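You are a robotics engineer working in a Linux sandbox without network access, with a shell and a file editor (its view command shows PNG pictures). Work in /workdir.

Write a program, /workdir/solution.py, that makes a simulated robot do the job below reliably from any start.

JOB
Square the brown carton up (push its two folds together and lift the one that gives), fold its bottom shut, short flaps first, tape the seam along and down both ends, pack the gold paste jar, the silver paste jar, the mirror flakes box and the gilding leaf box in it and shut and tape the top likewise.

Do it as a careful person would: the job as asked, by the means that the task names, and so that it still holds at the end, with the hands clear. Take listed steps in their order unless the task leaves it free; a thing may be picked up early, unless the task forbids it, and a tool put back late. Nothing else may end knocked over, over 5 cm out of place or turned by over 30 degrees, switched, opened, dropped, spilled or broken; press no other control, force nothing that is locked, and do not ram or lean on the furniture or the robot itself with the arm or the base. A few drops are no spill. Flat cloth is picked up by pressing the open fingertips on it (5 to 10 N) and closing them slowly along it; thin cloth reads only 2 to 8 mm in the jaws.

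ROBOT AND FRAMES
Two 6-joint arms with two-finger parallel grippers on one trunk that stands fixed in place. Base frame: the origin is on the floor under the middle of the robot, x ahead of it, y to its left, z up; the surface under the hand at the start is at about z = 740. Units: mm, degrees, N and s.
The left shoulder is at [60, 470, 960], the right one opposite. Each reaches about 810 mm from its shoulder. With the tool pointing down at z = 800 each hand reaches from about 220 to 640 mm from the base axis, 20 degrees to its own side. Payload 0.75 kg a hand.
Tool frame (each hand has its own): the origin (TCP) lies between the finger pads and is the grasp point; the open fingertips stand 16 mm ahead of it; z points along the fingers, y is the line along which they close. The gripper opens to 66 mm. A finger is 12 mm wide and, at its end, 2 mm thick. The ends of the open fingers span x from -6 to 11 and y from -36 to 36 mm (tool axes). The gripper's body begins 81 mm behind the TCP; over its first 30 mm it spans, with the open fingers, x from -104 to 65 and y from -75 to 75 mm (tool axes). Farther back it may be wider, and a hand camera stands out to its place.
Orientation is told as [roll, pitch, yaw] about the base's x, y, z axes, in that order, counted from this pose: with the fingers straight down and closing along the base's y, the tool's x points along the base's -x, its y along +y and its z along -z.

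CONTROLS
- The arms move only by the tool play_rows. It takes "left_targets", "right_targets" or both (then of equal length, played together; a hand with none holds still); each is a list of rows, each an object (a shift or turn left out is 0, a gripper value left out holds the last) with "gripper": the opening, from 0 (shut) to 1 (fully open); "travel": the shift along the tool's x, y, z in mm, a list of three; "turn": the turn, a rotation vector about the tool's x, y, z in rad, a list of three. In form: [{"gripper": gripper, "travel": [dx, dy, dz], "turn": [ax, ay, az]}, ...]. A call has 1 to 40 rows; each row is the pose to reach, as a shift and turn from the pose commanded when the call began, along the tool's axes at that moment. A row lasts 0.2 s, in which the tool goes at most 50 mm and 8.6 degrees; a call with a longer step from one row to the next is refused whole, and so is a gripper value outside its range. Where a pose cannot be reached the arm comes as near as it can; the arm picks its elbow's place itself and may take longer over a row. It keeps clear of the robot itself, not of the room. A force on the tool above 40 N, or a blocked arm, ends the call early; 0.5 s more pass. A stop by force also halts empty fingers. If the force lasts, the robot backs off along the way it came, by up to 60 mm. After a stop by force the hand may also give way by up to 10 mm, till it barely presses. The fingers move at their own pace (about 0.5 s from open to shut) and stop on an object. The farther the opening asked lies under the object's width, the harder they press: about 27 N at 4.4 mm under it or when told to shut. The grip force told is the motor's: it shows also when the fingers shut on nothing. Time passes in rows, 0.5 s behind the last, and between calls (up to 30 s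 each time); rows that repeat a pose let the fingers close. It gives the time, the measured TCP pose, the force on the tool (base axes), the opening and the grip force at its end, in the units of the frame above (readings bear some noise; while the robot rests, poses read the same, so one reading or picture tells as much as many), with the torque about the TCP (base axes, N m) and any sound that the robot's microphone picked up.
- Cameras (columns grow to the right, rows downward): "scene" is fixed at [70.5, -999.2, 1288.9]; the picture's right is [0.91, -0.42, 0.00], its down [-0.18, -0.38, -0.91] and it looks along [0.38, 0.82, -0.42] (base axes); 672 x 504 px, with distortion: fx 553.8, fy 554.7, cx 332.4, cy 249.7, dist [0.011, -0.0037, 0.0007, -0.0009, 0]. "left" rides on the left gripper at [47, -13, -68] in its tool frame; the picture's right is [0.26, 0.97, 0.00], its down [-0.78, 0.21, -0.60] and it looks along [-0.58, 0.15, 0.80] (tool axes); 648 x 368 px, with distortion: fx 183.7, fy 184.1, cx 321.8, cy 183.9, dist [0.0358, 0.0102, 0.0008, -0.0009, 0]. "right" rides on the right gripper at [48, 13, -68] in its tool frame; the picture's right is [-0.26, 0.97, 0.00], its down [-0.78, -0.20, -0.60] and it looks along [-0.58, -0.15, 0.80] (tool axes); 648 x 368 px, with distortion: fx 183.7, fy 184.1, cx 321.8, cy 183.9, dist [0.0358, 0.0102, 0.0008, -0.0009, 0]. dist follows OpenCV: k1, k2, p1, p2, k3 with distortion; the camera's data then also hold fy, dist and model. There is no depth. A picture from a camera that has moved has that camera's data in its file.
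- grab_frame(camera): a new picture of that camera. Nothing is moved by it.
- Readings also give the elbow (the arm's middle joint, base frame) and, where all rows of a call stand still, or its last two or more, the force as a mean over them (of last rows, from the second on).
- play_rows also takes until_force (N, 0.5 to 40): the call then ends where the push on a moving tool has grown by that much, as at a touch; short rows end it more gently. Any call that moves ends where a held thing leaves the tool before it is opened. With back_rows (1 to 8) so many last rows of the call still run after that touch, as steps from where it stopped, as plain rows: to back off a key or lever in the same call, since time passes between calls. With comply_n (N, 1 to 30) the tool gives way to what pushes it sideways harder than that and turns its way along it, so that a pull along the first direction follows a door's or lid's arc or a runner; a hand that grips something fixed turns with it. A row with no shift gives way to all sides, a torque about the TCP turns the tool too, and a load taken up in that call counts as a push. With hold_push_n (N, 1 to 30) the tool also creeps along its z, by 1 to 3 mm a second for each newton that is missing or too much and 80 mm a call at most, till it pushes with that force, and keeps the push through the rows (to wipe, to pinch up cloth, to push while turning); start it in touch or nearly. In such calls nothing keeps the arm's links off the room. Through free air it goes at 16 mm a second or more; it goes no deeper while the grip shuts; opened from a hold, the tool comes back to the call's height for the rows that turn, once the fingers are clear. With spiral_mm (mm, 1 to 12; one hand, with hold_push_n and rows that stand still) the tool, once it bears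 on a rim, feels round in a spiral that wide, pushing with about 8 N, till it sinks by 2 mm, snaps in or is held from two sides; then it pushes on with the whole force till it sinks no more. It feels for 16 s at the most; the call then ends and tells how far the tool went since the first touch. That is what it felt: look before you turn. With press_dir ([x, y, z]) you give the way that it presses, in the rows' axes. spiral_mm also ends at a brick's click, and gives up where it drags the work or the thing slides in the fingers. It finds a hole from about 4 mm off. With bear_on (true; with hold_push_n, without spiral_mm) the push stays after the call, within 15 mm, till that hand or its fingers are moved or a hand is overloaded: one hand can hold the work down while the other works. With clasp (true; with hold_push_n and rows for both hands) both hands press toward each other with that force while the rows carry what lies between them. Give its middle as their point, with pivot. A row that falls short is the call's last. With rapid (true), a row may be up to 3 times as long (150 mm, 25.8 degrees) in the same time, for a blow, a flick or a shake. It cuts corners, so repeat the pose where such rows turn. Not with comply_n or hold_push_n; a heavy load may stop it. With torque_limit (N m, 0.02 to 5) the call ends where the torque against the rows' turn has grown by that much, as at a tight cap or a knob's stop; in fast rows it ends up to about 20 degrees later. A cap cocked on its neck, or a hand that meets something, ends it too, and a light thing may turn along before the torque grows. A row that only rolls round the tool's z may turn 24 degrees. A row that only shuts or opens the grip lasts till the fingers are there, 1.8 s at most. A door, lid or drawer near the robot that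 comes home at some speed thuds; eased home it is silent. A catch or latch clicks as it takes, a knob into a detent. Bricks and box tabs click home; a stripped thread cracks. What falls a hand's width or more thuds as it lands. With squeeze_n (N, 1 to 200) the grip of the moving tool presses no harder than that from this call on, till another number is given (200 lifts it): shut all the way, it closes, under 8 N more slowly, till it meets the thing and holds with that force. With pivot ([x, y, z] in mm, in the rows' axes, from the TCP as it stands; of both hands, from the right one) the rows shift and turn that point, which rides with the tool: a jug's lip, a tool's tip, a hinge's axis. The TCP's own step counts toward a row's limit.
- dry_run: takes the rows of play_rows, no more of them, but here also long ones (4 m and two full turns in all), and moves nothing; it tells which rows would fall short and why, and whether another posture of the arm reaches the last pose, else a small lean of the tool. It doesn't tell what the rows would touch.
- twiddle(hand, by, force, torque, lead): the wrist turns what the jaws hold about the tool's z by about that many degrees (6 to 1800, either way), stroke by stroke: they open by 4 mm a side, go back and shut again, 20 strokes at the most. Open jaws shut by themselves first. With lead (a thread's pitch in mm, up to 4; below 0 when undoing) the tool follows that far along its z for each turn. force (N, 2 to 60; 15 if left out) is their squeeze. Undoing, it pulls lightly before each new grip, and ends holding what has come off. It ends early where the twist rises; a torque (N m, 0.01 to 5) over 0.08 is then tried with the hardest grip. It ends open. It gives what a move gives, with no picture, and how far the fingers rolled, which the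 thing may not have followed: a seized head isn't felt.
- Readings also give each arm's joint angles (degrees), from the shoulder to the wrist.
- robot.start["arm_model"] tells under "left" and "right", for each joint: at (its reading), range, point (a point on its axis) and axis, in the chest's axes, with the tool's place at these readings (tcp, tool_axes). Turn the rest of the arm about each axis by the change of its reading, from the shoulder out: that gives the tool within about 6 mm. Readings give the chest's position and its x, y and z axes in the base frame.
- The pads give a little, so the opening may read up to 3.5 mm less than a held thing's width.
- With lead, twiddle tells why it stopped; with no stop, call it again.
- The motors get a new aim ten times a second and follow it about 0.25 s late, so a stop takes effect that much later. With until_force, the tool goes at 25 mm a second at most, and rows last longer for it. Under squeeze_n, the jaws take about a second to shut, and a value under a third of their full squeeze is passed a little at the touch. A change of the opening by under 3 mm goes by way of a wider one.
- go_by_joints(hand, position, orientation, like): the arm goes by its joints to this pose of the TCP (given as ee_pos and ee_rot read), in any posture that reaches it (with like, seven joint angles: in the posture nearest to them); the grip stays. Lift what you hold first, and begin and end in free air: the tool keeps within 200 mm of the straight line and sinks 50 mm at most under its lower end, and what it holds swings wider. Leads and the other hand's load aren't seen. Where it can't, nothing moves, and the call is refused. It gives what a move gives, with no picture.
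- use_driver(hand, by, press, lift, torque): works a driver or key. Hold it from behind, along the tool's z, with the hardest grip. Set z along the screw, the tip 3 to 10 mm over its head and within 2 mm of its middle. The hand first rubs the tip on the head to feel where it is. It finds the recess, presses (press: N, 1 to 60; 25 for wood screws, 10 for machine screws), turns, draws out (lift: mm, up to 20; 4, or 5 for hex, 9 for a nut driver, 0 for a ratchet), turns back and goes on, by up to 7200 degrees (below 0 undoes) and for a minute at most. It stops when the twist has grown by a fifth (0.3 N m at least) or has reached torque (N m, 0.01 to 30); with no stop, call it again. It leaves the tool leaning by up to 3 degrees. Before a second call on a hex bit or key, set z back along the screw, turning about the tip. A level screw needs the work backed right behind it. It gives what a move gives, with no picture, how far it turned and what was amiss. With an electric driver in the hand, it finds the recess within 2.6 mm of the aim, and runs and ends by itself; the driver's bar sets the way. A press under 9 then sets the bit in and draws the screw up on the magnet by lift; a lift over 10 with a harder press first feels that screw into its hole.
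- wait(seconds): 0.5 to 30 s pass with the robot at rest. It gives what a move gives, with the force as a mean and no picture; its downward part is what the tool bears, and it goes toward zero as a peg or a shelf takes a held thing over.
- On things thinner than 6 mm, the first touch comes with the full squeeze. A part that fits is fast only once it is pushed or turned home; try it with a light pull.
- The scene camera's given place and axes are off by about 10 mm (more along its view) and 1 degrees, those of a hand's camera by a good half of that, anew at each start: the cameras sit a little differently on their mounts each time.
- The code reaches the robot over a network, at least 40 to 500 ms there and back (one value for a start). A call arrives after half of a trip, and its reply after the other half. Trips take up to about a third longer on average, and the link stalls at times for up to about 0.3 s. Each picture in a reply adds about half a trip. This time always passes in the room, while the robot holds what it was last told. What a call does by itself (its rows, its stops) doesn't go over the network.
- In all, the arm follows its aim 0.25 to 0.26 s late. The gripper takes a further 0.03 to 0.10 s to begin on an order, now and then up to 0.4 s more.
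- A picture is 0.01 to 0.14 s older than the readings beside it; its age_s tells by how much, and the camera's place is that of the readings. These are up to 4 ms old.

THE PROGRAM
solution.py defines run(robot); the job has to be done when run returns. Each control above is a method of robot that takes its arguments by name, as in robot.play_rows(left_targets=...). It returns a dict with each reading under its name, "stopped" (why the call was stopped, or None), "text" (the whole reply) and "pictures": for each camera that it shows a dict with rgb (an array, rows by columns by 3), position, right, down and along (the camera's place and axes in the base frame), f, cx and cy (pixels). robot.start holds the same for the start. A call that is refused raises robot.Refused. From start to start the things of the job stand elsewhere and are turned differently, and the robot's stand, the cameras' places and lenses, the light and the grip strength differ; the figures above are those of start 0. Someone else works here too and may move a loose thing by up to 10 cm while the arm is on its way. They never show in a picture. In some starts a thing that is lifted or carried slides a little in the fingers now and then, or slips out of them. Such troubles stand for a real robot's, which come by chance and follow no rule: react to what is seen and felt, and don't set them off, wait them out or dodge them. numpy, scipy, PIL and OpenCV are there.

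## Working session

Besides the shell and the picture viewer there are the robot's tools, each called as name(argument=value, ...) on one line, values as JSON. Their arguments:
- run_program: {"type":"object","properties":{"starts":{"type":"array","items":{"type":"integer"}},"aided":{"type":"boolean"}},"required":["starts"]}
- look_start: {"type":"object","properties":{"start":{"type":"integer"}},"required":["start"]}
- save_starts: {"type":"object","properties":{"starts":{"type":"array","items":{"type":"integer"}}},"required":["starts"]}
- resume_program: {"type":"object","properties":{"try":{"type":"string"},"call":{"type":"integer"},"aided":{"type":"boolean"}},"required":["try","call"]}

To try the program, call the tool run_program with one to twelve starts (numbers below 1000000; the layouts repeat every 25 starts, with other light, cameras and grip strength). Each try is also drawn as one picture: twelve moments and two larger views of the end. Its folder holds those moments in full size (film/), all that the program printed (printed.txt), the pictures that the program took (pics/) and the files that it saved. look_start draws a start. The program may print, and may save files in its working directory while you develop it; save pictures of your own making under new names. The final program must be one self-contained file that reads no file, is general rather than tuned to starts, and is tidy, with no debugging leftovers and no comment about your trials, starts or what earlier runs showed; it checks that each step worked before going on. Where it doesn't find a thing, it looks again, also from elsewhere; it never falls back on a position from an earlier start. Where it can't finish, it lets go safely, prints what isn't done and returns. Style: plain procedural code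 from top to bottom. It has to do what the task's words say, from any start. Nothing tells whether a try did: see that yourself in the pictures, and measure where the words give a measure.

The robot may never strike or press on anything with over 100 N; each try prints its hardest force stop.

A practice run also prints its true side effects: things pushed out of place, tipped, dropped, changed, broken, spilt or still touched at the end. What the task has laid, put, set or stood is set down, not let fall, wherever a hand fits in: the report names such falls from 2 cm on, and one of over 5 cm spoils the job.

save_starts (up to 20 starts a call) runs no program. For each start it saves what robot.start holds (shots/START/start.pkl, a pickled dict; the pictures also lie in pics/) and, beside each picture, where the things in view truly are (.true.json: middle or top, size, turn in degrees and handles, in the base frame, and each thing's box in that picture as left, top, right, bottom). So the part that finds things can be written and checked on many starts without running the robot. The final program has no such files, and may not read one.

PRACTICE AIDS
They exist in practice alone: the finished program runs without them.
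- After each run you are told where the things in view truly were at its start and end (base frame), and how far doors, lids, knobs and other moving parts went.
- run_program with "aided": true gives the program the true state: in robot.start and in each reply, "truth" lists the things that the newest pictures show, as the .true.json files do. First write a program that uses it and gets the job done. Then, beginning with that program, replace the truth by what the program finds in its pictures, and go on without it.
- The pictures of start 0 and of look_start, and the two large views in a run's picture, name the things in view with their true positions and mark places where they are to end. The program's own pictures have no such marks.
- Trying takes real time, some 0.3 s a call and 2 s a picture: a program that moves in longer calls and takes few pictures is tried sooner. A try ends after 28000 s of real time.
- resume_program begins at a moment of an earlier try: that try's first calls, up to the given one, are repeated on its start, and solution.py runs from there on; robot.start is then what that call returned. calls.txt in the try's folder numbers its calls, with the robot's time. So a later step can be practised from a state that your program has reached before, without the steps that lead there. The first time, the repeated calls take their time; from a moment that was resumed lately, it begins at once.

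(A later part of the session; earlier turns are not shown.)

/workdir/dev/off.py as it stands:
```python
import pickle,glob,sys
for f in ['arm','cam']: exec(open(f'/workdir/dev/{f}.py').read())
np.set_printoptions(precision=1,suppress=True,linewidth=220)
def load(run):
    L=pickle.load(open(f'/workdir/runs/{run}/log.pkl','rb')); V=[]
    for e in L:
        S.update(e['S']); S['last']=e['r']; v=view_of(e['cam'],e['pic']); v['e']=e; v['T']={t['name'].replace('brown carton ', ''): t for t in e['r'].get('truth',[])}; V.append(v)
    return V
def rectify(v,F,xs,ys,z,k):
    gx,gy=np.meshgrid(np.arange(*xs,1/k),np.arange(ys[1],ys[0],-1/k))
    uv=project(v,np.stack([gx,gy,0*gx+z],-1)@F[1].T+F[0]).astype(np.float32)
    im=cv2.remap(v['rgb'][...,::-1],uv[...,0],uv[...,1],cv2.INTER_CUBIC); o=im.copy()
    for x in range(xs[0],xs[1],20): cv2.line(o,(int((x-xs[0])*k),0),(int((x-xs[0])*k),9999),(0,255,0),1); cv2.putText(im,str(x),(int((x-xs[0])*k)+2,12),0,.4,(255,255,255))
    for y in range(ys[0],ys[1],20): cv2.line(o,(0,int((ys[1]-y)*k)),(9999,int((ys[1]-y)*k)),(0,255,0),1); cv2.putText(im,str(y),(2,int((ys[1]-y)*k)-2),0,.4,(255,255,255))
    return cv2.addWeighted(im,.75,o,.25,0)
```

```bash
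cd /workdir/dev; cat arm.py; cat cam.py; cat room.py
```

```text
import cv2
import numpy as np
from scipy.ndimage import correlate1d, gaussian_filter1d
from scipy.optimize import least_squares
from scipy.spatial.transform import Rotation as Rot

X, Y, Z = np.eye(3)
TABLE = 740.0
SIDE = {"left": -1, "right": 1}
DOWN = np.diag([-1.0, 1.0, -1.0])
FLANGE = np.array([[0, 0, 1.0], [0, 1, 0], [-1, 0, 0]])
HAND = 199.744
Q_MIN = np.array([-175, -104, 2, -175, -105, -175.0])
Q_MAX = np.array([175, 70, 178, 175, 126, 175.0])
# How far the servos give, in degrees per N m, and the dead band of their friction.
GIVE = np.array([0.3, 0.185, 0.12, 0.6, 0.3, 0.6])
STICK = np.array([0.13, 0.55, 0.42, 0.1, 0.2, 0.15])
STICK_LOAD = np.array([0, 0.08, 0, 0, 0, 0])

S = {}


def vec(*a):
    return np.array(a, float)


def unit(v):
    return np.asarray(v, float) / (np.linalg.norm(v, axis=-1, keepdims=True) + 1e-12)


def cs(deg):
    return np.cos(np.radians(deg)), np.sin(np.radians(deg))


def rot(axis, deg):
    return cv2.Rodrigues(np.asarray(axis, float) * np.radians(deg))[0]


def turn_of(R):
    return Rot.from_matrix(R).as_rotvec(degrees=True)


def wrap(a, period=360):
    return (a + period / 2) % period - period / 2


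def frame(z, y):
    """Tool axes with the fingers along z and closing as nearly along y as can be."""
    z = unit(z)
    y = unit(y - z * (z @ y))
    return np.column_stack([np.cross(y, z), y, z])


def compose(a, b):
    return a[0] + a[1] @ b[0], a[1] @ b[1]


def inverse(a):
    return -a[1].T @ a[0], a[1].T


def nudge(a, x):
    return a[0] + x[:3], rot(x[3:6], 1) @ a[1]


def between(a, b, t):
    return a[0] + (b[0] - a[0]) * t, a[1] @ rot(turn_of(a[1].T @ b[1]), t)


def shoulder(hand):
    return vec(60, -470 * SIDE[hand], 960)


def chain(hand, q):
    """Tool pose, elbow, wrist and joint axes at the joint angles q."""
    s = SIDE[hand]
    R = rot(Z, s * q[0]) @ rot(Y, q[1])
    elbow = shoulder(hand) + R @ vec(59.55, 0, 300)
    R = R @ rot(Y, q[2] - 90)
    wrist = elbow + 300 * R[:, 0]
    axes = [s * Z, R[:, 1], R[:, 1], s * R[:, 0]]
    R = R @ rot(X, s * q[3]) @ rot(Y, q[4])
    axes += [R[:, 1], s * R[:, 0]]
    R = R @ rot(X, s * q[5])
    return (wrist + HAND * R[:, 0], R @ FLANGE), elbow, wrist, np.array(axes)


def fk(hand, q):
    return chain(hand, q)[0]


def weight_torque(hand, q):
    (p, R), elbow, wrist, axes = chain(hand, q)
    base = shoulder(hand)
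    kg, at = S["load"][hand]
    parts = [(0.79, base + 0.74 * (elbow - base), 2), (0.74, elbow + 0.57 * (wrist - elbow), 3),
             (0.81, p + R @ vec(-20, 0, -110), 6), (kg, p + R @ at, 6)]
    joints = np.array([base, base, elbow, wrist, wrist, wrist])
    torque = np.zeros(6)
    for mass, c, n in parts:
        arm = c - joints[:n]
        torque[:n] += mass * 9.81e-3 * (arm[:, 0] * axes[:n, 1] - arm[:, 1] * axes[:n, 0])
    return torque


def ik(hand, pose, near=None):
    """Joint angles for a tool pose (elbow up), or None where it is out of reach."""
    s = SIDE[hand]
    w = pose[0] - HAND * pose[1][:, 2] - shoulder(hand)
    d, upper = np.linalg.norm(w), np.hypot(59.55, 300)
    if not 20 < d < upper + 300:
        return None
    waist, rise = np.degrees([np.arctan2(w[1], w[0]), np.arcsin(w[2] / d)])
    q1 = 90 - rise - np.degrees(np.arccos((upper**2 + d * d - 300**2) / (2 * upper * d)) + np.arctan2(59.55, 300))
    dip = np.degrees(np.arccos((300**2 + d * d - upper**2) / (600 * d))) - rise
    M = (rot(Z, waist) @ rot(Y, dip)).T @ pose[1] @ FLANGE.T
    a, b, c = np.degrees([np.arctan2(M[1, 0], -M[2, 0]), np.arccos(np.clip(M[0, 0], -1, 1)), np.arctan2(M[0, 1], M[0, 2])])
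    ways = [vec(s * waist, q1, dip - q1 + 90, wrap(s * a + f), k * b, wrap(s * c + f)) for f, k in ((0, 1), (180, -1))]
    return ways[0] if near is None else min(ways, key=lambda q: np.abs(q - near).sum())


def read_pose(hand):
    r = S["last"]
    return vec(*r[hand + "_ee_pos"]), Rot.from_euler("xyz", r[hand + "_ee_rot"], degrees=True).as_matrix() @ DOWN


def read_joints(hand):
    told = np.delete(vec(*S["last"][hand + "_joint angles"]), 2)
    fine = ik(hand, read_pose(hand), told)
    return fine if fine is not None and np.abs(fine - told).max() < 0.5 else told


def true_joints(hand):
    return read_joints(hand) + S["offset"][hand]


def pose_at(hand, q):
    return compose(S["base"][hand], fk(hand, q))


def joints_for(hand, pose, near=None):
    return ik(hand, compose(inverse(S["base"][hand]), pose), near)


def tool(hand):
    return pose_at(hand, true_joints(hand))


def aim(hand):
    return pose_at(hand, S["aim"][hand])


def width(hand):
    return S["last"][hand + "_gripper_width"]


def resync(hand):
    """After a stop: take the place where the arm stands as its aim, and tell it so."""
    for key in "lean", "trim":
        S[key][hand] = np.zeros(6)
    S["aim"][hand], S["push"][hand] = true_joints(hand), np.zeros(3)
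    p, R = S["sent"][hand] = command(hand, S["aim"][hand], S["push"][hand])
    S["last"] = S["robot"].go_by_joints(hand=hand, position=p.tolist(), like=S["last"][hand + "_joint angles"],
                                        orientation=Rot.from_matrix(R @ DOWN).as_euler("xyz", degrees=True).tolist())


def begin(robot):
    S.update(robot=robot, last=robot.start, sent={}, aim={}, lean={}, trim={}, push={}, grip={h: 1.0 for h in SIDE},
             offset={h: np.zeros(6) for h in SIDE}, mount={h: np.zeros(6) for h in ("left", "right", "scene")},
             load={h: (0.0, np.zeros(3)) for h in SIDE}, held={h: np.zeros((0, 4)) for h in SIDE},
             base={h: (np.zeros(3), np.eye(3)) for h in SIDE})


def push_torque(hand, q, force):
    (p, _), elbow, wrist, axes = chain(hand, q)
    return np.cross(axes, p - np.array([shoulder(hand)] * 2 + [elbow] + [wrist] * 3)) @ force / 1000


def command(hand, q, force):
    """The pose to ask for so that the soft, sticky joints come to rest at q and push with this force."""
    S["lean"][hand] = np.clip(S["lean"][hand] + (q - S["aim"][hand]) / 0.12, -1, 1)
    S["aim"][hand], S["push"][hand] = q, force
    torque = push_torque(hand, q, force) - weight_torque(hand, q)
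    ahead = S["lean"][hand] * (STICK + STICK_LOAD * np.abs(torque))
    return fk(hand, q - S["offset"][hand] + GIVE * torque + ahead + S["trim"][hand])


def steps(a, b, mm, deg):
    return max(np.linalg.norm(b[0] - a[0]) / mm, np.linalg.norm(turn_of(a[1].T @ b[1])) / deg)


def play(paths, grip=None, push=None, **options):
    """Play joint paths, one row for each entry, while the pushes change evenly. Tells whether they ran to their end."""
    S["grip"].update(grip or {})
    count = max(map(len, paths.values()))
    asked = {h: [S["sent"][h]] for h in paths}
    forces = {h: np.linspace(S["push"][h], (push or {}).get(h, S["push"][h]), count + 1) for h in paths}
    for k in range(count):
        new = {h: command(h, path[min(k, len(path) - 1)], forces[h][k + 1]) for h, path in paths.items()}
        n = int(max(steps(asked[h][-1], new[h], 49, 8.4) for h in paths)) + 1
        for h in paths:
            asked[h] += [between(asked[h][-1], new[h], (i + 1) / n) for i in range(n)]
    for first in range(1, len(asked[h]), 40):
        rows = {}
        for h in paths:
            moves = [compose(inverse(S["sent"][h]), p) for p in asked[h][first:first + 40]]
            rows[h + "_targets"] = [{"gripper": S["grip"][h], "travel": p.tolist(), "turn": np.radians(turn_of(R)).tolist()}
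                                    for p, R in moves]
        S["last"] = S["robot"].play_rows(**rows, **options)
        for h in paths:
            S["sent"][h] = asked[h][first:first + 40][-1]
        if S["last"]["stopped"]:
            for h in SIDE:
                resync(h)
            return False
    return True


class Trouble(Exception):
    pass


def solve(hand, poses, q=None):
    q = S["aim"][hand] if q is None else q
    path = []
    for pose in poses:
        q = joints_for(hand, pose, q)
        if q is None or (q < Q_MIN + 2).any() or (q > Q_MAX - 2).any():
            raise Trouble(f"the {hand} hand can't reach {np.round(pose[0])} {q}")
        path.append(q)
    return path


def move(goals, mm=30, deg=7, grip=None, **options):
    """Straight moves of one or both hands, at mm and deg a row."""
    n = int(max(steps(aim(h), g, mm, deg) for h, g in goals.items())) + 1
    return play({h: solve(h, [between(aim(h), g, (k + 1) / n) for k in range(n)]) for h, g in goals.items()}, grip, **options)


def swing_path(hand, goal, q0):
    """Joint path through free air: the wrist turns by its joints while the fingertips keep to a line."""
    q1, p0 = joints_for(hand, goal), pose_at(hand, q0)[0]
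    if q1 is None:
        raise Trouble(f"the {hand} hand can't reach {np.round(goal[0])}")
    n = int(max(np.abs(q1 - q0).max() / 7.5, np.linalg.norm(goal[0] - p0) / 42)) + 1
    path = []
    for t in np.arange(1, n + 1) / n:
        q = q0 + (q1 - q0) * t
        low = p0[2] + (goal[0][2] - p0[2]) * t - pose_at(hand, q)[0][2]
        reach = np.linalg.norm((fk(hand, q)[0] - shoulder(hand))[:2])
        q[1] -= np.degrees(max(low, 0) / reach)
        path.append(q)
    return path


def swing(goals, grip=None):
    return play({h: swing_path(h, g, S["aim"][h]) for h, g in goals.items()}, grip)


def hold(hands, rows=1, grip=None, **options):
    return play({h: [S["aim"][h]] * rows for h in hands}, grip, **options)


def jaws(hand, opening, **options):
    hold([hand], 2, {hand: opening}, **options)
    return width(hand)


def settle(*hands, within=1.5):
    """In free air: creep on until the hands are where they were sent."""
    for _ in range(3):
        off = [h for h in hands if np.linalg.norm(tool(h)[0] - aim(h)[0]) > within]
        if not off:
            return
        for h in off:
            miss = S["aim"][h] - true_joints(h)
            stuck = miss * S["lean"][h] > 0
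            S["trim"][h] = np.clip(np.where(stuck, S["trim"][h] + 0.8 * miss, 0.5 * S["trim"][h] + 0.3 * miss), -1.5, 1.5)
            S["lean"][h] = np.where(np.abs(miss) > 0.08, np.sign(miss), S["lean"][h])
        hold(off)


def told_camera(pic):
    U, _, V = np.linalg.svd(np.column_stack([pic["right"], pic["down"], pic["along"]]))
    return vec(*pic["position"]), U @ V


def view_of(name, pic):
    view = dict(pic, name=name, seat=told_camera(pic))
    if name in SIDE:
        view.update(q=read_joints(name), seat=compose(inverse(read_pose(name)), view["seat"]), width=width(name))
    return view


def camera(view):
    name = view["name"]
    seat = nudge(view["seat"], S["mount"][name])
    return compose(pose_at(name, view["q"] + S["offset"][name]), seat) if name in SIDE else seat


def project(view, points, cam=None):
    p, R = cam or camera(view)
    c = (np.asarray(points, float) - p) @ R
    x, y = np.moveaxis(c[..., :2] / np.maximum(c[..., 2:], 1e-3), -1, 0)
    k1, k2, p1, p2 = view["dist"][:4]
    r = np.minimum(x * x + y * y, 9)
    x, y = np.clip(x, -9, 9), np.clip(y, -9, 9)
    d = 1 + k1 * r + k2 * r * r
    return np.stack([view["f"] * (x * d + 2 * p1 * x * y + p2 * (r + 2 * x * x)) + view["cx"],
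                     view["fy"] * (y * d + p1 * (r + 2 * y * y) + 2 * p2 * x * y) + view["cy"]], -1)


def rays(view, pixels):
    K = np.array([[view["f"], 0, view["cx"]], [0, view["fy"], view["cy"]], [0, 0, 1]])
    xy = cv2.undistortPointsIter(np.asarray(pixels, float).reshape(-1, 1, 2), K, vec(*view["dist"]), None, None, (3, 30, 1e-5))
    return np.c_[xy[:, 0], np.ones(len(xy))] @ camera(view)[1].T


def on_level(view, pixels, z):
    d, p = rays(view, pixels), camera(view)[0]
    return p + d * ((z - p[2]) / d[:, 2:])


def in_picture(view, pixels, margin=3):
    return ((pixels > margin) & (pixels < vec(*view["rgb"].shape[1::-1]) - 1 - margin)).all(-1)


def hand_balls(hand, opening):
    """Balls (x, y, z, radius in the tool's frame) that cover the hand; the first twelve are the fingers."""
    fingers = [(x, s * (opening / 2 + y), z, r) for x, y, z, r in ((3.5, 2, 11, 5), (2, 5, -5, 10), (-10, 12, -25, 11), (10, 12, -25, 11),
                                                                  (-16, 16, -48, 14), (16, 16, -48, 14)) for s in (-1, 1)]
    bar = [(x, y, -85, 16) for x in (-10, 10) for y in (-63, -38, -13, 13, 38, 63)]
    return np.array(fingers + bar + [(54, 13 * SIDE[hand], -82, 13), (33, 13 * SIDE[hand], -84, 9), (-92, 0, -113, 30),
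                                     (-52, 0, -125, 20), (-8, 0, -120, 34), (0, 0, -155, 38), (0, 0, -200, 36)])


def arm_balls(hand, q, opening):
    pose, elbow, wrist, _ = chain(hand, q)
    balls = np.vstack([hand_balls(hand, opening), S["held"][hand]])
    t = np.arange(1, 7)[:, None] / 6
    points = np.vstack([pose[0] + balls[:, :3] @ pose[1].T, wrist + t * (elbow - wrist), elbow + t[:4] * (shoulder(hand) - elbow)])
    return S["base"][hand][0] + points @ S["base"][hand][1].T, np.r_[balls[:, 3], [36] * 10]


def box_distance(points, box):
    p, R, half = box
    d = np.abs((points - p) @ R) - half
    return np.linalg.norm(np.maximum(d, 0), axis=-1) + np.minimum(d.max(-1), 0)


def clearance(hand, path, boxes, opening=66, first=0):
    """The least gap between the arm on this path and the boxes, leaving out the first balls."""
    balls = [arm_balls(hand, q, opening) for q in path]
    points = np.array([p[first:] for p, _ in balls])
    return min([(box_distance(points, box) - balls[0][1][first:]).min() for box in boxes] + [999])


def arm_gap(paths, opening=66):
    gaps = []
    for k in range(max(map(len, paths.values()))):
        (a, ra), (b, rb) = [arm_balls(h, paths[h][min(k, len(paths[h]) - 1)], opening) for h in SIDE]
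        gaps.append((np.linalg.norm(a[:, None] - b, axis=2) - ra[:, None] - rb).min())
    return min(gaps)


def ease(path):
    """Degrees that a joint path keeps from the joints' ends, the stretched elbow and the straight wrist."""
    q = np.array(path)
    return min((q - Q_MIN).min(), (Q_MAX - q).min(), (q[:, 2].min() - 20) / 2, np.abs(q[:, 4]).min() - 6)


def trace(hand, poses, q=None):
    """The joint path through these poses, or None where the arm can't follow them."""
    path = []
    for pose in poses:
        q = joints_for(hand, pose, q)
        if q is None or (path and np.abs(q - path[-1]).max() > 25):
            return None
        path.append(q)
    return path


TABLE_TOP = (vec(500, 0, TABLE - 100), np.eye(3), vec(1000, 2000, 100))
STAND = (vec(-120, 0, 733), np.eye(3), vec(300, 2000, 100))
BOARD, FLAP = 3.4, 72
CORNERS = np.array([(x, y, z) for x in (-1, 1) for y in (-1, 1) for z in (-1, 1)])
ITEMS = {"gold paste jar": vec(52, 52, 36), "silver paste jar": vec(52, 52, 36),
         "mirror flakes box": vec(80, 46, 34), "gilding leaf box": vec(85, 50, 28)}
ROLLER, GUN_GRIP = vec(141.5, -51, 0), vec(-56, -17, 0)


def corners(box):
    return box[0] + (CORNERS * box[2]) @ box[1].T


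def block(pose, middle, half):
    return pose[0] + pose[1] @ middle, pose[1], vec(*half)


def drum(box):
    ring = [(*cs(a), z) for a in range(0, 360, 15) for z in (-1, 1)]
    return box[0] + (ring * box[2]) @ box[1].T


def panels(C, wall=90, bends=(0,) * 8):
    """The carton's walls and flaps as boxes. C's x runs along the seam and its z toward the end whose flaps are the
    first four bends: the short ones at -x and +x, then the long ones at -y and +y."""
    c, s = cs(wall)
    walls = [(-100 * X, vec(-s, -c, 0), 70, 41.6), (100 * X, vec(s, c, 0), 70, 41.6),
             (vec(70 * c, -70 * s, 0), -Y, 100, 45.5), (vec(-70 * c, 70 * s, 0), Y, 100, 45.5)]
    boxes = []
    for k, (middle, out, half, high) in enumerate(walls):
        middle, along = middle + out * BOARD / 2, vec(out[1], -out[0], 0)
        boxes.append((middle, np.column_stack([along, out, Z]), vec(half + 1, BOARD / 2, high + 1)))
        for end, bend in (1, bends[k]), (-1, bends[k + 4]):
            R = rot(along, end * bend) @ np.column_stack([along, out, Z])
            boxes.append((middle + end * (high * Z + FLAP / 2 * R[:, 2]), R, vec(half - 3, BOARD / 2, FLAP / 2)))
    return [compose(C, box) + box[2:] for box in boxes]


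def lying(x, y, yaw, wall):
    """The carton's pose as it lies on a long wall with its middle at x, y; z is toward the top flaps."""
    c, s = cs(wall)
    return compose((vec(x, y, TABLE), rot(Z, yaw)), (vec(70 * c, 0, BOARD + 70 * s), rot(X, -90)))


def item_box(name, at):
    return vec(at[0], at[1], TABLE + ITEMS[name][2] / 2), rot(Z, at[2]), ITEMS[name] / 2


def item_parts(name, box):
    return [(name, drum(box) if "jar" in name else corners(box))]


def gun_on_table(at):
    return vec(at[0], at[1], TABLE + 29), rot(Z, at[2])


def gun_parts(G):
    return [("gun", corners(block(G, vec(-88, -17, 0), (65, 11, 17)))), ("gun", drum(block(G, vec(36.5, 8.5, 0), (54, 54, 25))))]
```

```bash
cd /workdir/dev; cat see.py; cat vo.py; cat t1.py; cat e33.py
```

```text
def ramp(x, a, b):
    return np.clip((x - a) / (b - a), 0, 1)


def likeness(view, name):
    """For each pixel, how much its colour is that of the named thing."""
    if name not in view:
        r, g, b = np.moveaxis(cv2.GaussianBlur(view["rgb"].astype(np.float32), (0, 0), 0.7), -1, 0)
        view[name] = ramp((r - b) / (r + g + b + 30), 0.0, 0.1) if name != "table" else ramp((b - r) / (r + g + b + 30), 0.02, 0.08)
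    return view[name]


def lookup(image, pixels):
    h, w = image.shape[:2]
    return image[np.clip(pixels[..., 1] + 0.5, 0, h - 1).astype(int), np.clip(pixels[..., 0] + 0.5, 0, w - 1).astype(int)]


def cone(eye, points):
    """The corners on a convex part's outline as seen from the eye, and the inward normals of the planes through them."""
    d = points - eye
    c = d @ frame(unit(d).mean(0), vec(0.6, 0.7, 0.3))
    ring = cv2.convexHull((c[:, :2] / np.maximum(c[:, 2:], 1)).astype(np.float32), returnPoints=False)[:, 0]
    return ring, unit(np.cross(d[ring], d[np.roll(ring, -1)]))


def in_sight(view, points, margin=0.04):
    """Which points are in the picture and not behind the camera's own fingers."""
    cam = camera(view)
    d = unit(points - cam[0])
    seen = in_picture(view, project(view, points, cam)) & (d @ cam[1][:, 2] > 0.3)
    if view["name"] in SIDE:
        p, R = pose_at(view["name"], view["q"] + S["offset"][view["name"]])
        finger = np.array([(x, view["width"] / 2 + y, z) for xs, ys, z in (((-2, 9), (0, 2), 16), ((-28, 28), (3, 28), -45),
                                                                           ((-28, 0), (3, 28), -70)) for x in xs for y in ys])
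        for side in -1, 1:
            seen &= (d @ cone(cam[0], p + (finger * (1, side, 1)) @ R.T)[1].T < -margin).any(-1)
    return seen


def outline(view, parts):
    """Points on the parts' visible outline: their weights on the parts' corners, outward normals in the picture, and names."""
    cam, points = camera(view), np.vstack([p for _, p in parts])
    cones = [cone(cam[0], p) for _, p in parts]
    firsts = np.cumsum([0] + [len(p) for _, p in parts])
    rows = []
    for k, (ring, normals) in enumerate(cones):
        i, j = firsts[k] + ring, firsts[k] + np.roll(ring, -1)
        run = np.r_[0, np.cumsum(np.linalg.norm(unit(points[i] - cam[0]) - unit(points[j] - cam[0]), axis=1))]
        step = max(4 / view["f"], run[-1] / 40)
        at = np.interp(np.arange(step / 2, run[-1], step), run, np.arange(len(run)))
        e = at.astype(int)
        rows.append(np.c_[i[e], j[e], at - e, -normals[e], 0 * e + k])
    rows = np.vstack(rows)
    (i, j), t, out, owner = rows[:, :2].T.astype(int), rows[:, 2], rows[:, 3:6], rows[:, 6].astype(int)
    weights = np.eye(len(points))[i] * (1 - t[:, None]) + np.eye(len(points))[j] * t[:, None]
    spots, names = weights @ points, np.array([n for n, _ in parts])[owner]
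    keep, far = in_sight(view, spots), np.linalg.norm(spots - cam[0], axis=1)
    for (name, part), (_, normals) in zip(parts, cones):
        matters = (names == name) | (np.linalg.norm(part.mean(0) - cam[0]) < far)
        for px in 0.3, 2, 4:
            keep &= ~(matters & ((unit(spots - cam[0]) + out * px / view["f"]) @ normals.T > 0).all(1))
    here = project(view, spots, cam)
    normal = unit((project(view, spots + 0.2 * unit(points[j] - points[i]), cam) - here)[:, ::-1] * (1, -1))
    return weights[keep], normal[keep], names[keep]


def linearise(shape, x, views):
    """For each view: the outline's pixels, how they change with x, their normals and names."""
    lines = [outline(view, shape(x)) for view in views]
    pixels = []
    for dx in np.vstack([np.eye(len(x)) * 0.05, 0 * x]):
        points = np.vstack([p for _, p in shape(x + dx)])
        pixels.append([project(view, line[0] @ points) for view, line in zip(views, lines)])
    return [(p[-1], np.stack([(q - p[-1]) / 0.05 for q in p[:-1]], -1)) + line[1:] for p, line in zip(zip(*pixels), lines)]


def likeness_at(view, names, pixels):
    values = np.zeros(pixels.shape[:-1], np.float32)
    for name in set(names):
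        values[names == name] = lookup(likeness(view, name), pixels[names == name])
    return values


def search(shape, x0, sigma, views, rounds=7, tries=400):
    """Coarse fit: draw values round x0 and home in on those that put the things' colours inside the outline only."""
    random, x, spread = np.random.default_rng(0), x0, np.diag(sigma**2.0)
    for k in range(rounds):
        dx = random.multivariate_normal(0 * x0, spread, tries)
        score = -(((x + dx - x0) / sigma)**2).sum(1) / 2
        for view, (pixels, J, normals, names) in zip(views, linearise(shape, x, views)):
            moved = pixels[:, None] + np.swapaxes(J @ dx.T, 1, 2)
            for px in (4, 10) if k < rounds / 2 else (2, 5):
                score += (likeness_at(view, names, moved - px * normals[:, None])
                          * (1 - likeness_at(view, names, moved + px * normals[:, None]))).sum(0)
        best = dx[np.argsort(-score)[:tries // 14]]
        x, spread = x + best.mean(0), 0.75 * np.cov(best.T) + 0.25 * spread
    return x


def edge_offsets(view, pixels, normals, names, reach):
    """How far along its normal each outline point is from the edge in the picture, and whether one was found."""
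    s = np.arange(-reach - 4, reach + 4.1, 0.5)
    line = pixels[:, None] + s[:, None] * normals[:, None]
    like = likeness_at(view, names, line)
    step = correlate1d(like, np.r_[[1] * 6, 0, 0, 0, [-1] * 6] / 6, axis=1, mode="nearest")
    across = normals[:, None, ::-1] * (1, -1)
    colour = sum(cv2.remap(view["rgb"].astype(np.float32), (line + t * across).astype(np.float32), None, cv2.INTER_LINEAR) for t in (-1, 0, 1))
    slope = np.linalg.norm(gaussian_filter1d(colour / 3, 1.2, axis=1, order=1), axis=2)
    slope_peak = (slope >= np.roll(slope, 1, 1)) & (slope >= np.roll(slope, -1, 1)) & (np.abs(s) <= reach)
    k = np.clip((slope_peak * np.sqrt(slope) * np.maximum(step, 0)**2 * np.exp(-(s / reach)**2)).argmax(1), 1, len(s) - 2)
    n = np.arange(len(k))
    a, b, c = slope[n, k - 1], slope[n, k], slope[n, k + 1]
    return s[k] + 0.25 * np.clip((c - a) / (2 * b - a - c + 1e-6), -1, 1), slope_peak[n, k] & (step[n, k] > 0.35)


def refine(shape, x, x0, sigma, views, reaches=(6, 3, 2.5)):
    """Fine fit to the edges in the pictures. Gives the values, and for each thing the share of its outline that was found."""
    for reach in reaches:
        A, miss, found, names = [np.zeros((0, len(x)))], [[]], [[]], [[]]
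        for view, (pixels, J, normals, who) in zip(views, linearise(shape, x, views)):
            if len(pixels):
                offsets, ok = edge_offsets(view, pixels, normals, who, reach)
                A, miss, found, names = A + [np.einsum("ij,ijk->ik", normals, J)], miss + [offsets], found + [ok], names + [who]
        A, miss, found, names = map(np.concatenate, (A, miss, found, names))
        dx = 0 * x
        for scale in np.geomspace(reach / 2, 0.5, 6):
            w = found / (1 + ((miss - A @ dx) / scale)**2)
            dx = np.linalg.solve((A.T * w) @ A + np.diag(sigma**-2.0), (A.T * w) @ miss + (x0 - x) / sigma**2)
        x = x + dx
    shape(x)
    good = found * (np.abs(miss - A @ dx) < 1.3)
    S["fit"] = (miss - A @ dx)[found > 0]
    return x, {name: good[names == name].sum() / ((names == name).sum() + 3) for name, _ in shape(x)}


ARM_SIGMA = vec(1, 1, 1, 3, 3, 3, 6, 6, 6, 0.7, 0.7, 0.7, 5, 5, 5, 1, 1, 1)


def set_arm(hand, x):
    R = rot(x[15:18], 1)
    S["offset"][hand], S["mount"][hand], S["base"][hand] = x[:6], x[6:12], (shoulder(hand) - R @ shoulder(hand) + x[12:15], R)


def carton_parts(boxes):
    return [("carton", corners(box)) for box in boxes]


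def flat_boxes(at):
    return panels(lying(*at, 2.2), 2.2)


CELL = 5
GRID = np.stack(np.meshgrid(np.arange(150, 851.0, CELL), np.arange(-850, 501.0, CELL), [0], indexing="ij"), -1)[:, :, 0]


def plan_view(views, name, z):
    """The likeness on a level of the table's grid, averaged over the views that see each cell."""
    total, count = 0, 0.3
    for view in views:
        seen = in_sight(view, GRID + z * Z)
        total, count = total + seen * lookup(likeness(view, name), project(view, GRID + z * Z)), count + seen
    return (total / count).astype(np.float32)


def best_match(maps, stamps, yaws):
    """Where and how turned the stamps (functions of x and y) add up highest over their maps."""
    span = np.arange(-50, 51) * CELL
    x, y = np.meshgrid(span, span, indexing="ij")
    found = []
    for yaw in yaws:
        c, s = cs(yaw)
        kernels = [stamp(c * x + s * y, c * y - s * x).astype(np.float32) for stamp in stamps]
        score = sum(cv2.filter2D(m, -1, k / k.sum(), borderType=cv2.BORDER_CONSTANT) for m, k in zip(maps, kernels))
        found.append((score.max(), *GRID.reshape(-1, 3)[score.argmax(), :2], yaw))
    return vec(*max(found)[1:])


def spot_flat(views):
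    inside = lambda x, y, grow=0: (np.abs(x - 70) < 170 + grow) & (np.abs(y) < 116 + grow)
    brown, blue = plan_view(views, "carton", TABLE + 8), plan_view(views, "table", TABLE)
    return best_match([brown, 2 * blue], [inside, lambda x, y: inside(x, y, 60) & ~inside(x, y, 10)], range(-180, 0, 6))


def calibrate(views):
    flat = spot_flat(views)
    S["flat0"] = flat
    arms = []
    for hand in SIDE:
        def one(x):
            set_arm(hand, x)
            return carton_parts(flat_boxes(x[18:]))
        own, x0, sigma = [v for v in views if v["name"] == hand], np.r_[np.zeros(18), flat], np.r_[ARM_SIGMA, 25, 25, 6]
        arms.append(refine(one, search(one, x0, sigma, own, 9), x0, sigma, own, (10, 6, 4))[0])

    def both(x):
        set_arm("left", x[:18])
        set_arm("right", x[18:36])
        return carton_parts(flat_boxes(x[36:]))
    x0, sigma = np.r_[np.zeros(36), flat], np.r_[ARM_SIGMA, ARM_SIGMA, 99, 99, 99]
    return refine(both, np.r_[arms[0][:18], arms[1]], x0, sigma, [v for v in views if v["name"] in SIDE], (12, 6, 3, 2.5))
import os; os.environ['OMP_NUM_THREADS']=os.environ['OPENBLAS_NUM_THREADS']='1'
exec(open('/workdir/dev/off.py').read())
for f in ['room','see']: exec(compile(open(f'/workdir/dev/{f}.py').read(),f'/workdir/dev/{f}.py','exec'))
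import time,copy
from multiprocessing import Pool
cv2.setNumThreads(1)
def tr(V):
    T={}
    for v in V: T.update(v['T'])
    return T
def draw(v,parts,k=1,crop=None):
    im=cv2.resize(v['rgb'][...,::-1],None,fx=k,fy=k,interpolation=cv2.INTER_CUBIC); w,n,names=outline(v,parts); px=project(v,w@np.vstack([p for _,p in parts]))
    if len(px):
        o,ok=edge_offsets(v,px,n,names,2.5)
        for p,g in zip(px,ok&(np.abs(o)<1.3)): cv2.circle(im,tuple(((p+.5)*k).astype(int).tolist()),1,(0,255,0) if g else (0,0,255),-1)
    if crop:
        c=(px.min(0)+px.max(0))/2*k if len(px) else (300,200); im=cv2.getRectSubPix(im,crop,(float(int(c[0])),float(int(c[1]))))
    return im
def sheet(ims,cols):
    ims=ims+[0*ims[0]]*(-len(ims)%cols); cv2.imwrite('/workdir/v/a.png',np.vstack([np.hstack(ims[i:i+cols]) for i in range(0,len(ims),cols)]))
exec(open('/workdir/dev/vo.py').read())
def job(run):
    V=load(run); t=time.time(); x,sh=calibrate(V); c=tr(V)['brown carton']; T=vec(*c['centre'][:2],c['yaw'])
    print(run,'%.0fs'%(time.time()-t),S['flat0']-T,x[36:]-T,'%.2f %.2f %.2f'%(sh['carton'],np.median(S['fit']),np.median(np.abs(S['fit']))),np.abs(x[:36]/np.r_[ARM_SIGMA,ARM_SIGMA]).max().round(1),flush=True); return run,x
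pickle.dump(dict(Pool(2).map(job,[p.split('/')[-1] for p in sorted(glob.glob('/workdir/runs/043*'))],1)),open('/workdir/v/c43.pkl','wb'))
SURVEY={'left':[(330,260,1000,0,10,0),(260,100,970,-20,-10,-10),(300,120,910,-20,-30,-50),(400,100,920,-30,20,-120),(460,280,890,-40,40,10),(360,140,920,-50,20,30),(280,300,980,-50,-40,130),(300,240,940,-40,30,20)],
'right':[(380,-180,1020,0,10,30),(260,-160,1000,20,-20,30),(280,-440,1020,10,-40,60),(400,-460,940,40,10,60),(330,-450,1000,0,10,-10),(460,-460,940,50,-30,-110),(260,-360,960,50,-30,-100),(400,-340,980,20,10,10)]}
def experiment():
    for h in SIDE: resync(h)
    for k in range(8):
        G={h:(vec(*p[k][:3]),rot(vec(*p[k][3:5],0),1)@rot(Z,p[k][5])@DOWN) for h,p in SURVEY.items()}
        Q={h:swing_path(h,G[h],S['aim'][h]) for h in G}; P(k,arm_gap(Q),[clearance(h,Q[h],[TABLE_TOP,STAND]) for h in G])
        swing(G)
        for h in SIDE: shot(h)
    shot('scene')
```

```bash
cd /workdir/dev; cat dbg.py; cat mk.sh; cat mock.py; cat lay.py
```

```text
import pickle, time, sys, traceback, copy
np.set_printoptions(precision=1, suppress=True, linewidth=220)
LOG=[]; OUT=open('out.txt','w'); NC=[0]; STATES={}; READS={}
def P(*a): print(*a,file=OUT,flush=True)
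def truth(r=None):
    return {t['name'].replace('brown carton ', ''): t for t in (r or S['last']).get('truth',[])}
def tstr():
    T=truth(); s=''
    for n in ['brown carton']:
        if n in T: s+=f"{n[-3:]}{[int(x) for x in T[n]['centre']]} y{T[n]['yaw']:.0f} t{T[n]['tilt']} "
    if 'left wall' in T: s+=f"wall {T['left wall']['now']:.1f} "
    elif 'right wall' in T: s+=f"wall {T['right wall']['now']:.0f} "
    elif 'back wall' in T: s+=f"wall {180-T['back wall']['now']:.0f} "
    for e in('bottom','top'):
        s+=e[0].upper()+':'+','.join(f"{w[0]}{T[f'{w} {e} flap']['now']:.0f}" for w in('left','right','front','back') if f'{w} {e} flap' in T)+' '
    return s
def rep(tag,*hands):
    r=S['last']; s=f"#{NC[0]} {r['time_s']:.0f}s {tag}: "
    for h in hands: s+=f"{h[0].upper()} {tool(h)[0].round()} e{tool(h)[0]-aim(h)[0]} F{vec(*r[h+'_contact_force']).round()} w{width(h)} "
    extra={k:v for k,v in r.items() if k not in('text','time_s','truth','pictures','arm_model') and not k.startswith(('left_','right_','chest')) and 'joints allow' not in k and 'stop' not in k and v}
    P(s+tstr(),extra or '')
def shot(cam,tag=''):
    pic=S['robot'].grab_frame(camera=cam)['pictures'][cam]
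    keep(cam,pic,tag); return pic
def keep(cam,pic,tag=''):
    LOG.append(dict(tag=tag,cam=cam,pic=pic,r={k:v for k,v in S['last'].items() if k not in('text','pictures')},n=NC[0],S=copy.deepcopy({k:v for k,v in S.items() if k in('offset','mount','load','grip','base')})))
    cv2.imwrite(f's{NC[0]:03d}_{cam}_{tag}.png',pic['rgb'][...,::-1])
class Spy:
    def __init__(s,r): s.r=r; s.start=r.start; s.Refused=r.Refused
    def __getattr__(s,n):
        def f(**k):
            STATES[NC[0]]=copy.deepcopy({k:v for k,v in S.items() if k not in('robot','last','views')})
            x=getattr(s.r,n)(**k); NC[0]+=1
            if x.get('stopped'): P(f'#{NC[0]} STOPPED',x['stopped'][:110])
            if 'time_s' in x: READS[NC[0]]={k:v for k,v in x.items() if k not in('text','pictures')}
            return x
        return f
def restore(run,call):
    S.update(pickle.load(open(f'/workdir/runs/{run}/states.pkl','rb'))[call]); NC[0]=call; 
def run(robot):
    begin(Spy(robot)); t=time.time()
    try: experiment()
    except Exception: P(traceback.format_exc()); print('EXC')
    STATES[NC[0]]=copy.deepcopy({k:v for k,v in S.items() if k not in('robot','last','views')})
    pickle.dump(LOG,open('log.pkl','wb')); pickle.dump(STATES,open('states.pkl','wb')); pickle.dump(READS,open('reads.pkl','wb')); P("real",round(time.time()-t),"calls",NC[0])
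def usecal(n):
    c=pickle.load(open('/workdir/v/cals.pkl','rb'))
    for h in SIDE: S['offset'][h],S['mount'][h],S['base'][h]=c[n,h]; resync(h)

def cs(a): return np.cos(np.radians(a)),np.sin(np.radians(a))
def flatframe():
    T=truth(); c=vec(*T['brown carton']['centre']); R=rot(Z,T['brown carton']['yaw']); c[2]=740
    return (lambda a,b,z:c+R@vec(a,b,z)),R[:,0],R[:,1]
def shift_item(n,to,h='left'):
    t=truth()[n]; p=vec(*t['centre']); p[2]=764; R=rot(Z,wrap(t['yaw']+40,180)-40 if 'box' in n else -30)@DOWN; to=vec(*to,764)
    swing({h:(p+70*Z,R)},{h:1}); move({h:(p,R)},mm=20); jaws(h,0); move({h:(p+70*Z,R)}); move({h:(to+70*Z,R)}); move({h:(to,R)},mm=20); jaws(h,1); move({h:(to+90*Z,R)})

def drag(h,to,yaw):
    W,u,v=flatframe(); d=wrap(yaw-truth()['brown carton']['yaw']); R=rot(Z,40*SIDE[h]-d/2)@DOWN; to=vec(*to,740)+98*rot(Z,yaw)[:,0]
    swing({h:tip(W(98,0,70),R)},{h:1}); move({h:tip(W(98,0,18),R)},mm=15); move({h:tip(W(98,0,12),R)},mm=3,push={h:-9*Z}); rep('press',h)
    move({h:tip(to+12*Z,R)},mm=10,deg=4); rep('dragged',h)
    move({h:tip(to+12*Z,rot(Z,d)@R)},mm=10,deg=4); rep('dragged',h); move({h:tip(to+100*Z,rot(Z,d)@R)},push={h:0*Z})
def square():
    W,u,v=flatframe(); B=('left','right')
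    c,s=cs(55); RL=frame(u*c-Z*s,-Z); RR=frame(-u*c-Z*s,Z)
    w=8.3/c-4
    tipL=lambda a,z:tip(W(a,0,z),RL,(3.5,-2,16)); tipR=lambda a,z:tip(W(a,0,z),RR,(3.5,w/2+2,16))
    swing({'left':tipL(-112,70),'right':tipR(254,70)},{'left':0,'right':w/66})
    move({'left':tipL(-108,8),'right':tipR(248,14)},mm=12); settle(*B)
    move({'left':tipL(-107,2),'right':tipR(247,8)},mm=2,push={h:-3*Z for h in B})
    move({'left':tipL(-100,2),'right':tipR(240,8)},mm=2,push={'left':-3*Z+10*u,'right':-2*Z-10*u}); rep('touch',*B)
    for f,z in ((18,9),(24,22)):
        move({'left':tipL(-100,2),'right':tipR(240,z)},mm=1.5,push={'left':-3*Z+f*u,'right':-f*u}); rep(f'push{f}',*B)
    arc=lambda a,r=0:tipR(100+(140+r)*cs(a)[0],3.4+(140+r)*cs(a)[1])
    def go(a0,a1,push): 
        play({'right':solve('right',[arc(a) for a in np.linspace(a0,a1,int(abs(a1-a0)/3)+2)[1:]]),'left':[S['aim']['left']]},push=push); rep(f'a{a1}',*B)
    a0=5
    for a,f in((20,18),(70,12)):
        d=unit(W(-100,0,3)-W(100+140*cs(a)[0],0,3+140*cs(a)[1]))
        go(a0,a,{'right':f*d,'left':-3*Z-f*(d@u)*u}); a0=a
    go(70,80,{'right':-4*u-10*Z,'left':0*Z})
    move({'left':tipL(-150,70)}); move({'left':tipL(-220,170)})
    go(80,110,{'right':-9*Z}); go(110,136,{'right':-8*Z+u}); hold(['right'],10); go(136,100,{'right':-6*Z}); go(100,70,{'right':0*Z})
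    move({'right':arc(65,50)}); rep('REST')

def cpose():
    """true pose of the squared carton: centre, axes u (length), v (to top), w (front->back)"""
    T=truth(); a=90
    for n,f in(('left wall',0),('right wall',0),('back wall',1)):
        if n in T: a=180-T[n]['now'] if f else T[n]['now']
    c,s=cs(a); A=[];B=[]
    mid={'left':vec(-100-1.7*s,0,1.7*c),'right':vec(100+1.7*s,0,-1.7*c),'front':vec(-70*c,0,-70*s-1.7),'back':vec(70*c,0,70*s+1.7)}
    nrm={'left':vec(s,0,-c),'right':vec(-s,0,c),'front':Z,'back':-Z}
    for w,m in mid.items():
        n='brown carton' if w=='front' else w+' wall'
        if n in T: A.append(m);B.append(T[n]['centre'])
        for e,k in(('top',1),('bottom',-1)):
            n=f'{w} {e} flap'
            if n in T: A.append(m+Y*k*(45.5 if w in('front','back') else 41.6)); B.append(T[n]['pivot'])
    A=np.array(A);B=np.array(B); R=Rot.align_vectors(B-B.mean(0),A-A.mean(0))[0].as_matrix()
    return B.mean(0)-R@A.mean(0),R
def crep():
    p,R=cpose(); P('   carton',p,'u',(R[:,0]*100).round(),'v',(R[:,1]*100).round())
def turn_path(C,axis,sign,E):
    p,R=C; u=R[:,axis]; rest=turn_of(E[1]@(rot(u,sign*90)@R).T); path=[]
    for t in np.linspace(0,1,25):
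        k=np.clip((t-.1)/.8,0,1); q=p+(E[0]-p)*k; q[2]+=(740+175-q[2])*min(1,np.sin(np.pi*t)*1.3)
        path.append((q,rot(rest,k)@rot(u,sign*90*k)@R))
    return path
def clasps(h,path,axis,sign,boxes):
    p,R=path[0]; u=R[:,axis]; d=u*np.sign(u[1])*SIDE[h]; out=[]
    for az in(15,25,35,45,55,65,75):
      for flip,beta in((1,20),(1,30),(1,40),(-1,20),(-1,35),(-1,50)):
        m=rot(u,-sign*az)@Z; c,s=cs(beta); z_=d*c-m*s; x_=flip*(-m*c-d*s); Rh=np.column_stack([x_,np.cross(z_,x_),z_])
        g=compose(inverse(path[0]),(p-d*(103.4 if axis==0 else 73.4)+12*m-Rh@vec(3.5-5.5*flip,0,16),Rh))
        qs=trace(h,[compose(c,g) for c in path])
        if qs: out.append((min(ease(qs),clearance(h,qs,boxes)/2),az,flip,beta,g))
    return max(out,key=lambda o:o[0]) if out else (-99,0,0,0,None)
def quarter(C,axis,sign,to,dyaw,z):
    B=('left','right'); p,R=C
    E=(vec(*to,z),rot(Z,dyaw)@rot(R[:,axis],sign*90)@R); path=turn_path(C,axis,sign,E)
    G={h:clasps(h,path,axis,sign,[TABLE_TOP,STAND]) for h in B}; P([G[h][:4] for h in B])
    inw=lambda C,h:C[1][:,axis]*np.sign(R[1,axis])*SIDE[h]
    at=lambda C,gap,up=0:{h:nudge(compose(C,G[h][4]),np.r_[-gap*inw(C,h)+up*Z,0,0,0]) for h in B}
    swing(at(C,30,90),{h:1 for h in B}); move(at(C,15)); settle(*B)
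    move(at(C,0),mm=4,push={h:6*inw(C,h) for h in B}); rep('clasp',*B)
    for k in range(1,25,3):
        play({h:solve(h,[at(between(path[i-1],path[i],t),0)[h] for i in range(k,k+3) for t in(.5,1)]) for h in B},push={h:6*inw(path[k+2],h) for h in B}); rep('turned',*B)
        c=cpose(); P('    off',(c[0]-path[k+2][0])@c[1],turn_of(path[k+2][1].T@c[1]),[turn_of(aim(h)[1].T@tool(h)[1]) for h in B])
    move(at(E,20),mm=6,push={h:0*Z for h in B}); move(at(E,30,100)); rep('free'); crep()
def rim():
    """frame of the upper rim: origin at long hinge level, x along the seam (towards -y or +x), z up"""
    p,R=cpose(); a=unit(R[:,0]*[1,1,0]); a*=np.sign(a@[1,-1,0])
    return p+45.5*R[:,1]*np.sign(R[2,1]),np.column_stack([a,np.cross(Z,a),Z])
def tip(p,R,off=(3.5,0,16)): return (p-R@vec(*off),R)

def gpose(guess=None):
    """true gun pose (origin bbox centre)"""
    t=truth().get('red tape gun')
    if t is None: return guess
    c=vec(*t['centre'])
    if guess is None: return c,rot(Z,t['yaw'])
    def res(x):
        R=rot(x,1)@guess[1]; hz=np.abs(R[2])@vec(*t['size'])
        return np.r_[c+R@vec(-93,-17,0)-t['handles'][0],1.5*(np.degrees(np.arccos(R[2,2]))-t['tilt']),hz-np.ptp(t['foot_top_z']),.02*x]
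    return c,rot(least_squares(res,np.zeros(3)).x,1)@guess[1]
def grep(tag):
    G0=compose(tool('right'),S['gun']); G=gpose(G0); d=compose(inverse(G0),G); r=vec(141.5,-51,0); o,F=rim(); o=o+3.4*Z; L=S['last']
    P(f"#{NC[0]} {tag}: turn",turn_of(d[1]).round(),'roller',((G[0]+G[1]@r-o)@F).round(),'e',((tool('right')[0]-aim('right')[0])@F).round(),'F',(vec(*L['right_contact_force'])@F).round(),width('right'),o.round(),tstr().split('B:')[1],L.get('heard') or '',[(n,{k:v for k,v in t.items() if k!='name'}) for n,t in truth().items() if 'tape' in n and 'gun' not in n] or '')
up=lambda p,z:(p[0]+z*Z,p[1])
def gun_at(o,a,x,z,psi,slop=0):
    c,s=cs(psi); xg=-a*c+Z*s; zg=np.cross(a,Z); R=np.column_stack([xg,np.cross(zg,xg),zg])
    return compose((o+a*x+z*Z-R@vec(141.5,-51,0),R),inverse(compose(S['gun'],(vec(-56,-17,0)-rot(Z,slop)@vec(-56,-17,0),rot(Z,slop)))))
def regun():
    S['gun']=compose(inverse(tool('right')),gpose(compose(tool('right'),S['gun'])))
def look(h,eye,at,tag='',upv=None):
    """camera at eye looking at a point, which shows in the finger-free part"""
    d=unit(at-eye); y=unit(np.cross(Z,d*[1,1,0]+1e-3*(eye-shoulder(h))*[1,1,0])); R=frame(d,y)@rot(Y,20)
    swing({h:(eye-R@vec(48,13*SIDE[h],-68),R)},{h:1}); return shot(h,tag)
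#!/bin/bash
cd /workdir/dev; cat arm.py cam.py room.py ${@:2} dbg.py $1 > ../solution.py; python3 mock.py
"""mock.py START | RUN CALL : kinematic dry run of solution.py"""
import sys,os,pickle,re,numpy as np
os.makedirs('/tmp/mock',exist_ok=True); os.chdir('/tmp/mock')
src=open('/workdir/solution.py').read(); G={}; exec(compile(src,'/workdir/solution.py','exec'),G)
m=re.search(r"\n    restore\('(\w+)',(\d+)\)",src)
n=int(m[1].split('start')[1]) if m else int(sys.argv[1]) if len(sys.argv)>1 else 7
st=pickle.load(open(f'/workdir/shots/{n%25}/start.pkl','rb'))
import json,glob
st['truth']=[t for f in glob.glob(f'/workdir/shots/{n%25}/pics/*.true.json') for t in json.load(open(f))['things']]
if m:
    R=pickle.load(open(f'/workdir/runs/{m[1]}/reads.pkl','rb')); st.update(R[max(k for k in R if k<=int(m[2]))])
S=G['S']; Rot=G['Rot']; seen={}
class M:
    start=st; Refused=RuntimeError
    def __init__(s): s.r=dict(st); s.r['stopped']=None
    def put(s,h,pose):
        q=G['ik'](h,pose,np.delete(s.r[h+'_joint angles'],2))
        if q is None: print('  unreachable command',h,pose[0].round()); return
        d=np.abs(q-np.delete(s.r[h+'_joint angles'],2)).max()
        if d>20 and seen.setdefault((G['NC'][0],h),0)==0: seen[G['NC'][0],h]=1; print(f"  call {G['NC'][0]+1} {h} joint jump {d:.0f}",q.round())
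        s.r[h+'_joint angles']=list(np.insert(q,2,0))
    def done(s):
        r=dict(s.r)
        if S['load']['right'][0]: r['truth']=[t for t in r['truth'] if 'gun' not in t['name']]
        for h in S['aim']:
            q=S['aim'][h]-S['offset'][h]; p,R=G['fk'](h,q); r[h+'_joint angles']=list(np.insert(q,2,0))
            r[h+'_ee_pos']=list(p); r[h+'_ee_rot']=list(Rot.from_matrix(R@G['DOWN']).as_euler('xyz',degrees=True))
        return r
    def play_rows(s,**k):
        for h in G['SIDE']:
            for row in k.get(h+'_targets',[]):
                s.put(h,G['compose'](S['sent'][h],(np.array(row['travel']),G['rot'](np.degrees(row['turn']),1)))); s.r[h+'_gripper_width']=66*row['gripper']
        s.r['time_s']+=.8+.2*max(len(k.get(h+'_targets',[])) for h in G['SIDE']); return s.done()
    def go_by_joints(s,**k): return s.done()
    def wait(s,**k): return s.done()
    def grab_frame(s,camera): return {'pictures':{camera:st['pictures'][camera]}}
G['run'](M()); o=open('out.txt').read()
print(o[o.index('Traceback'):][-330:] if 'Traceback' in o else 'mock ok')
import json,glob,numpy as np,cv2
def things(n):
    T={}
    for f in glob.glob(f'/workdir/shots/{n}/pics/*.true.json'):
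        for t in json.load(open(f))['things']: T[t['name']]=t
    if 'brown carton' not in T:
        t,b=[np.array(T[f'brown carton back {e} flap']['pivot']) for e in('top','bottom')]; v=(t-b)/np.linalg.norm(t-b); u=np.array([v[1],-v[0],0])
        T['brown carton']=dict(centre=list((t+b)/2-140*u),yaw=np.degrees(np.arctan2(u[1],u[0])))
    return T
if __name__=='__main__':
    k=.2; W,H=240,150; M=np.full((H*5,W*5,3),255,np.uint8)
    for n in range(25):
        im=M[n//5*H:n//5*H+H,n%5*W:n%5*W+W]; T=things(n)
        px=lambda p:np.stack([(420-p[...,1])*k,(780-p[...,0])*k],-1).astype(np.int32)
        def box(t,x0,x1,y0,y1,col):
            a=np.radians(t['yaw']); R=np.array([[np.cos(a),-np.sin(a)],[np.sin(a),np.cos(a)]])
            cv2.fillPoly(im,[px(np.array([[x0,y0],[x1,y0],[x1,y1],[x0,y1]])@R.T+t['centre'][:2])],col)
        for s in(1,-1): cv2.circle(im,tuple(map(int,px(np.array([60,470*s])))),int(590*k),(200,200,200),1)
        box(T['brown carton'],-100,241,-117,117,(120,170,220))
        for nm,col in(('gold paste jar',(0,200,230)),('silver paste jar',(130,130,130)),('mirror flakes box',(160,160,0)),('gilding leaf box',(200,0,160)),('red tape gun',(0,0,230)),('mirror ring',(0,120,0))):
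            if nm in T:
                t=T[nm]; a,b=np.array(t['size'][:2])/2
                if 'jar' in nm or 'ring' in nm: cv2.circle(im,tuple(map(int,px(np.array(t['centre'][:2])))),int(a*k),col,-1)
                else: box(t,-a,a,-b,b,col)
        cv2.drawMarker(im,tuple(map(int,px(np.array([380,0])))),(0,0,0),0,8); cv2.putText(im,str(n),(2,12),0,.4,(0,0,0)); cv2.rectangle(im,(0,0),(W,H),(0,0,0))
    cv2.imwrite('/workdir/v/a.png',M)
```

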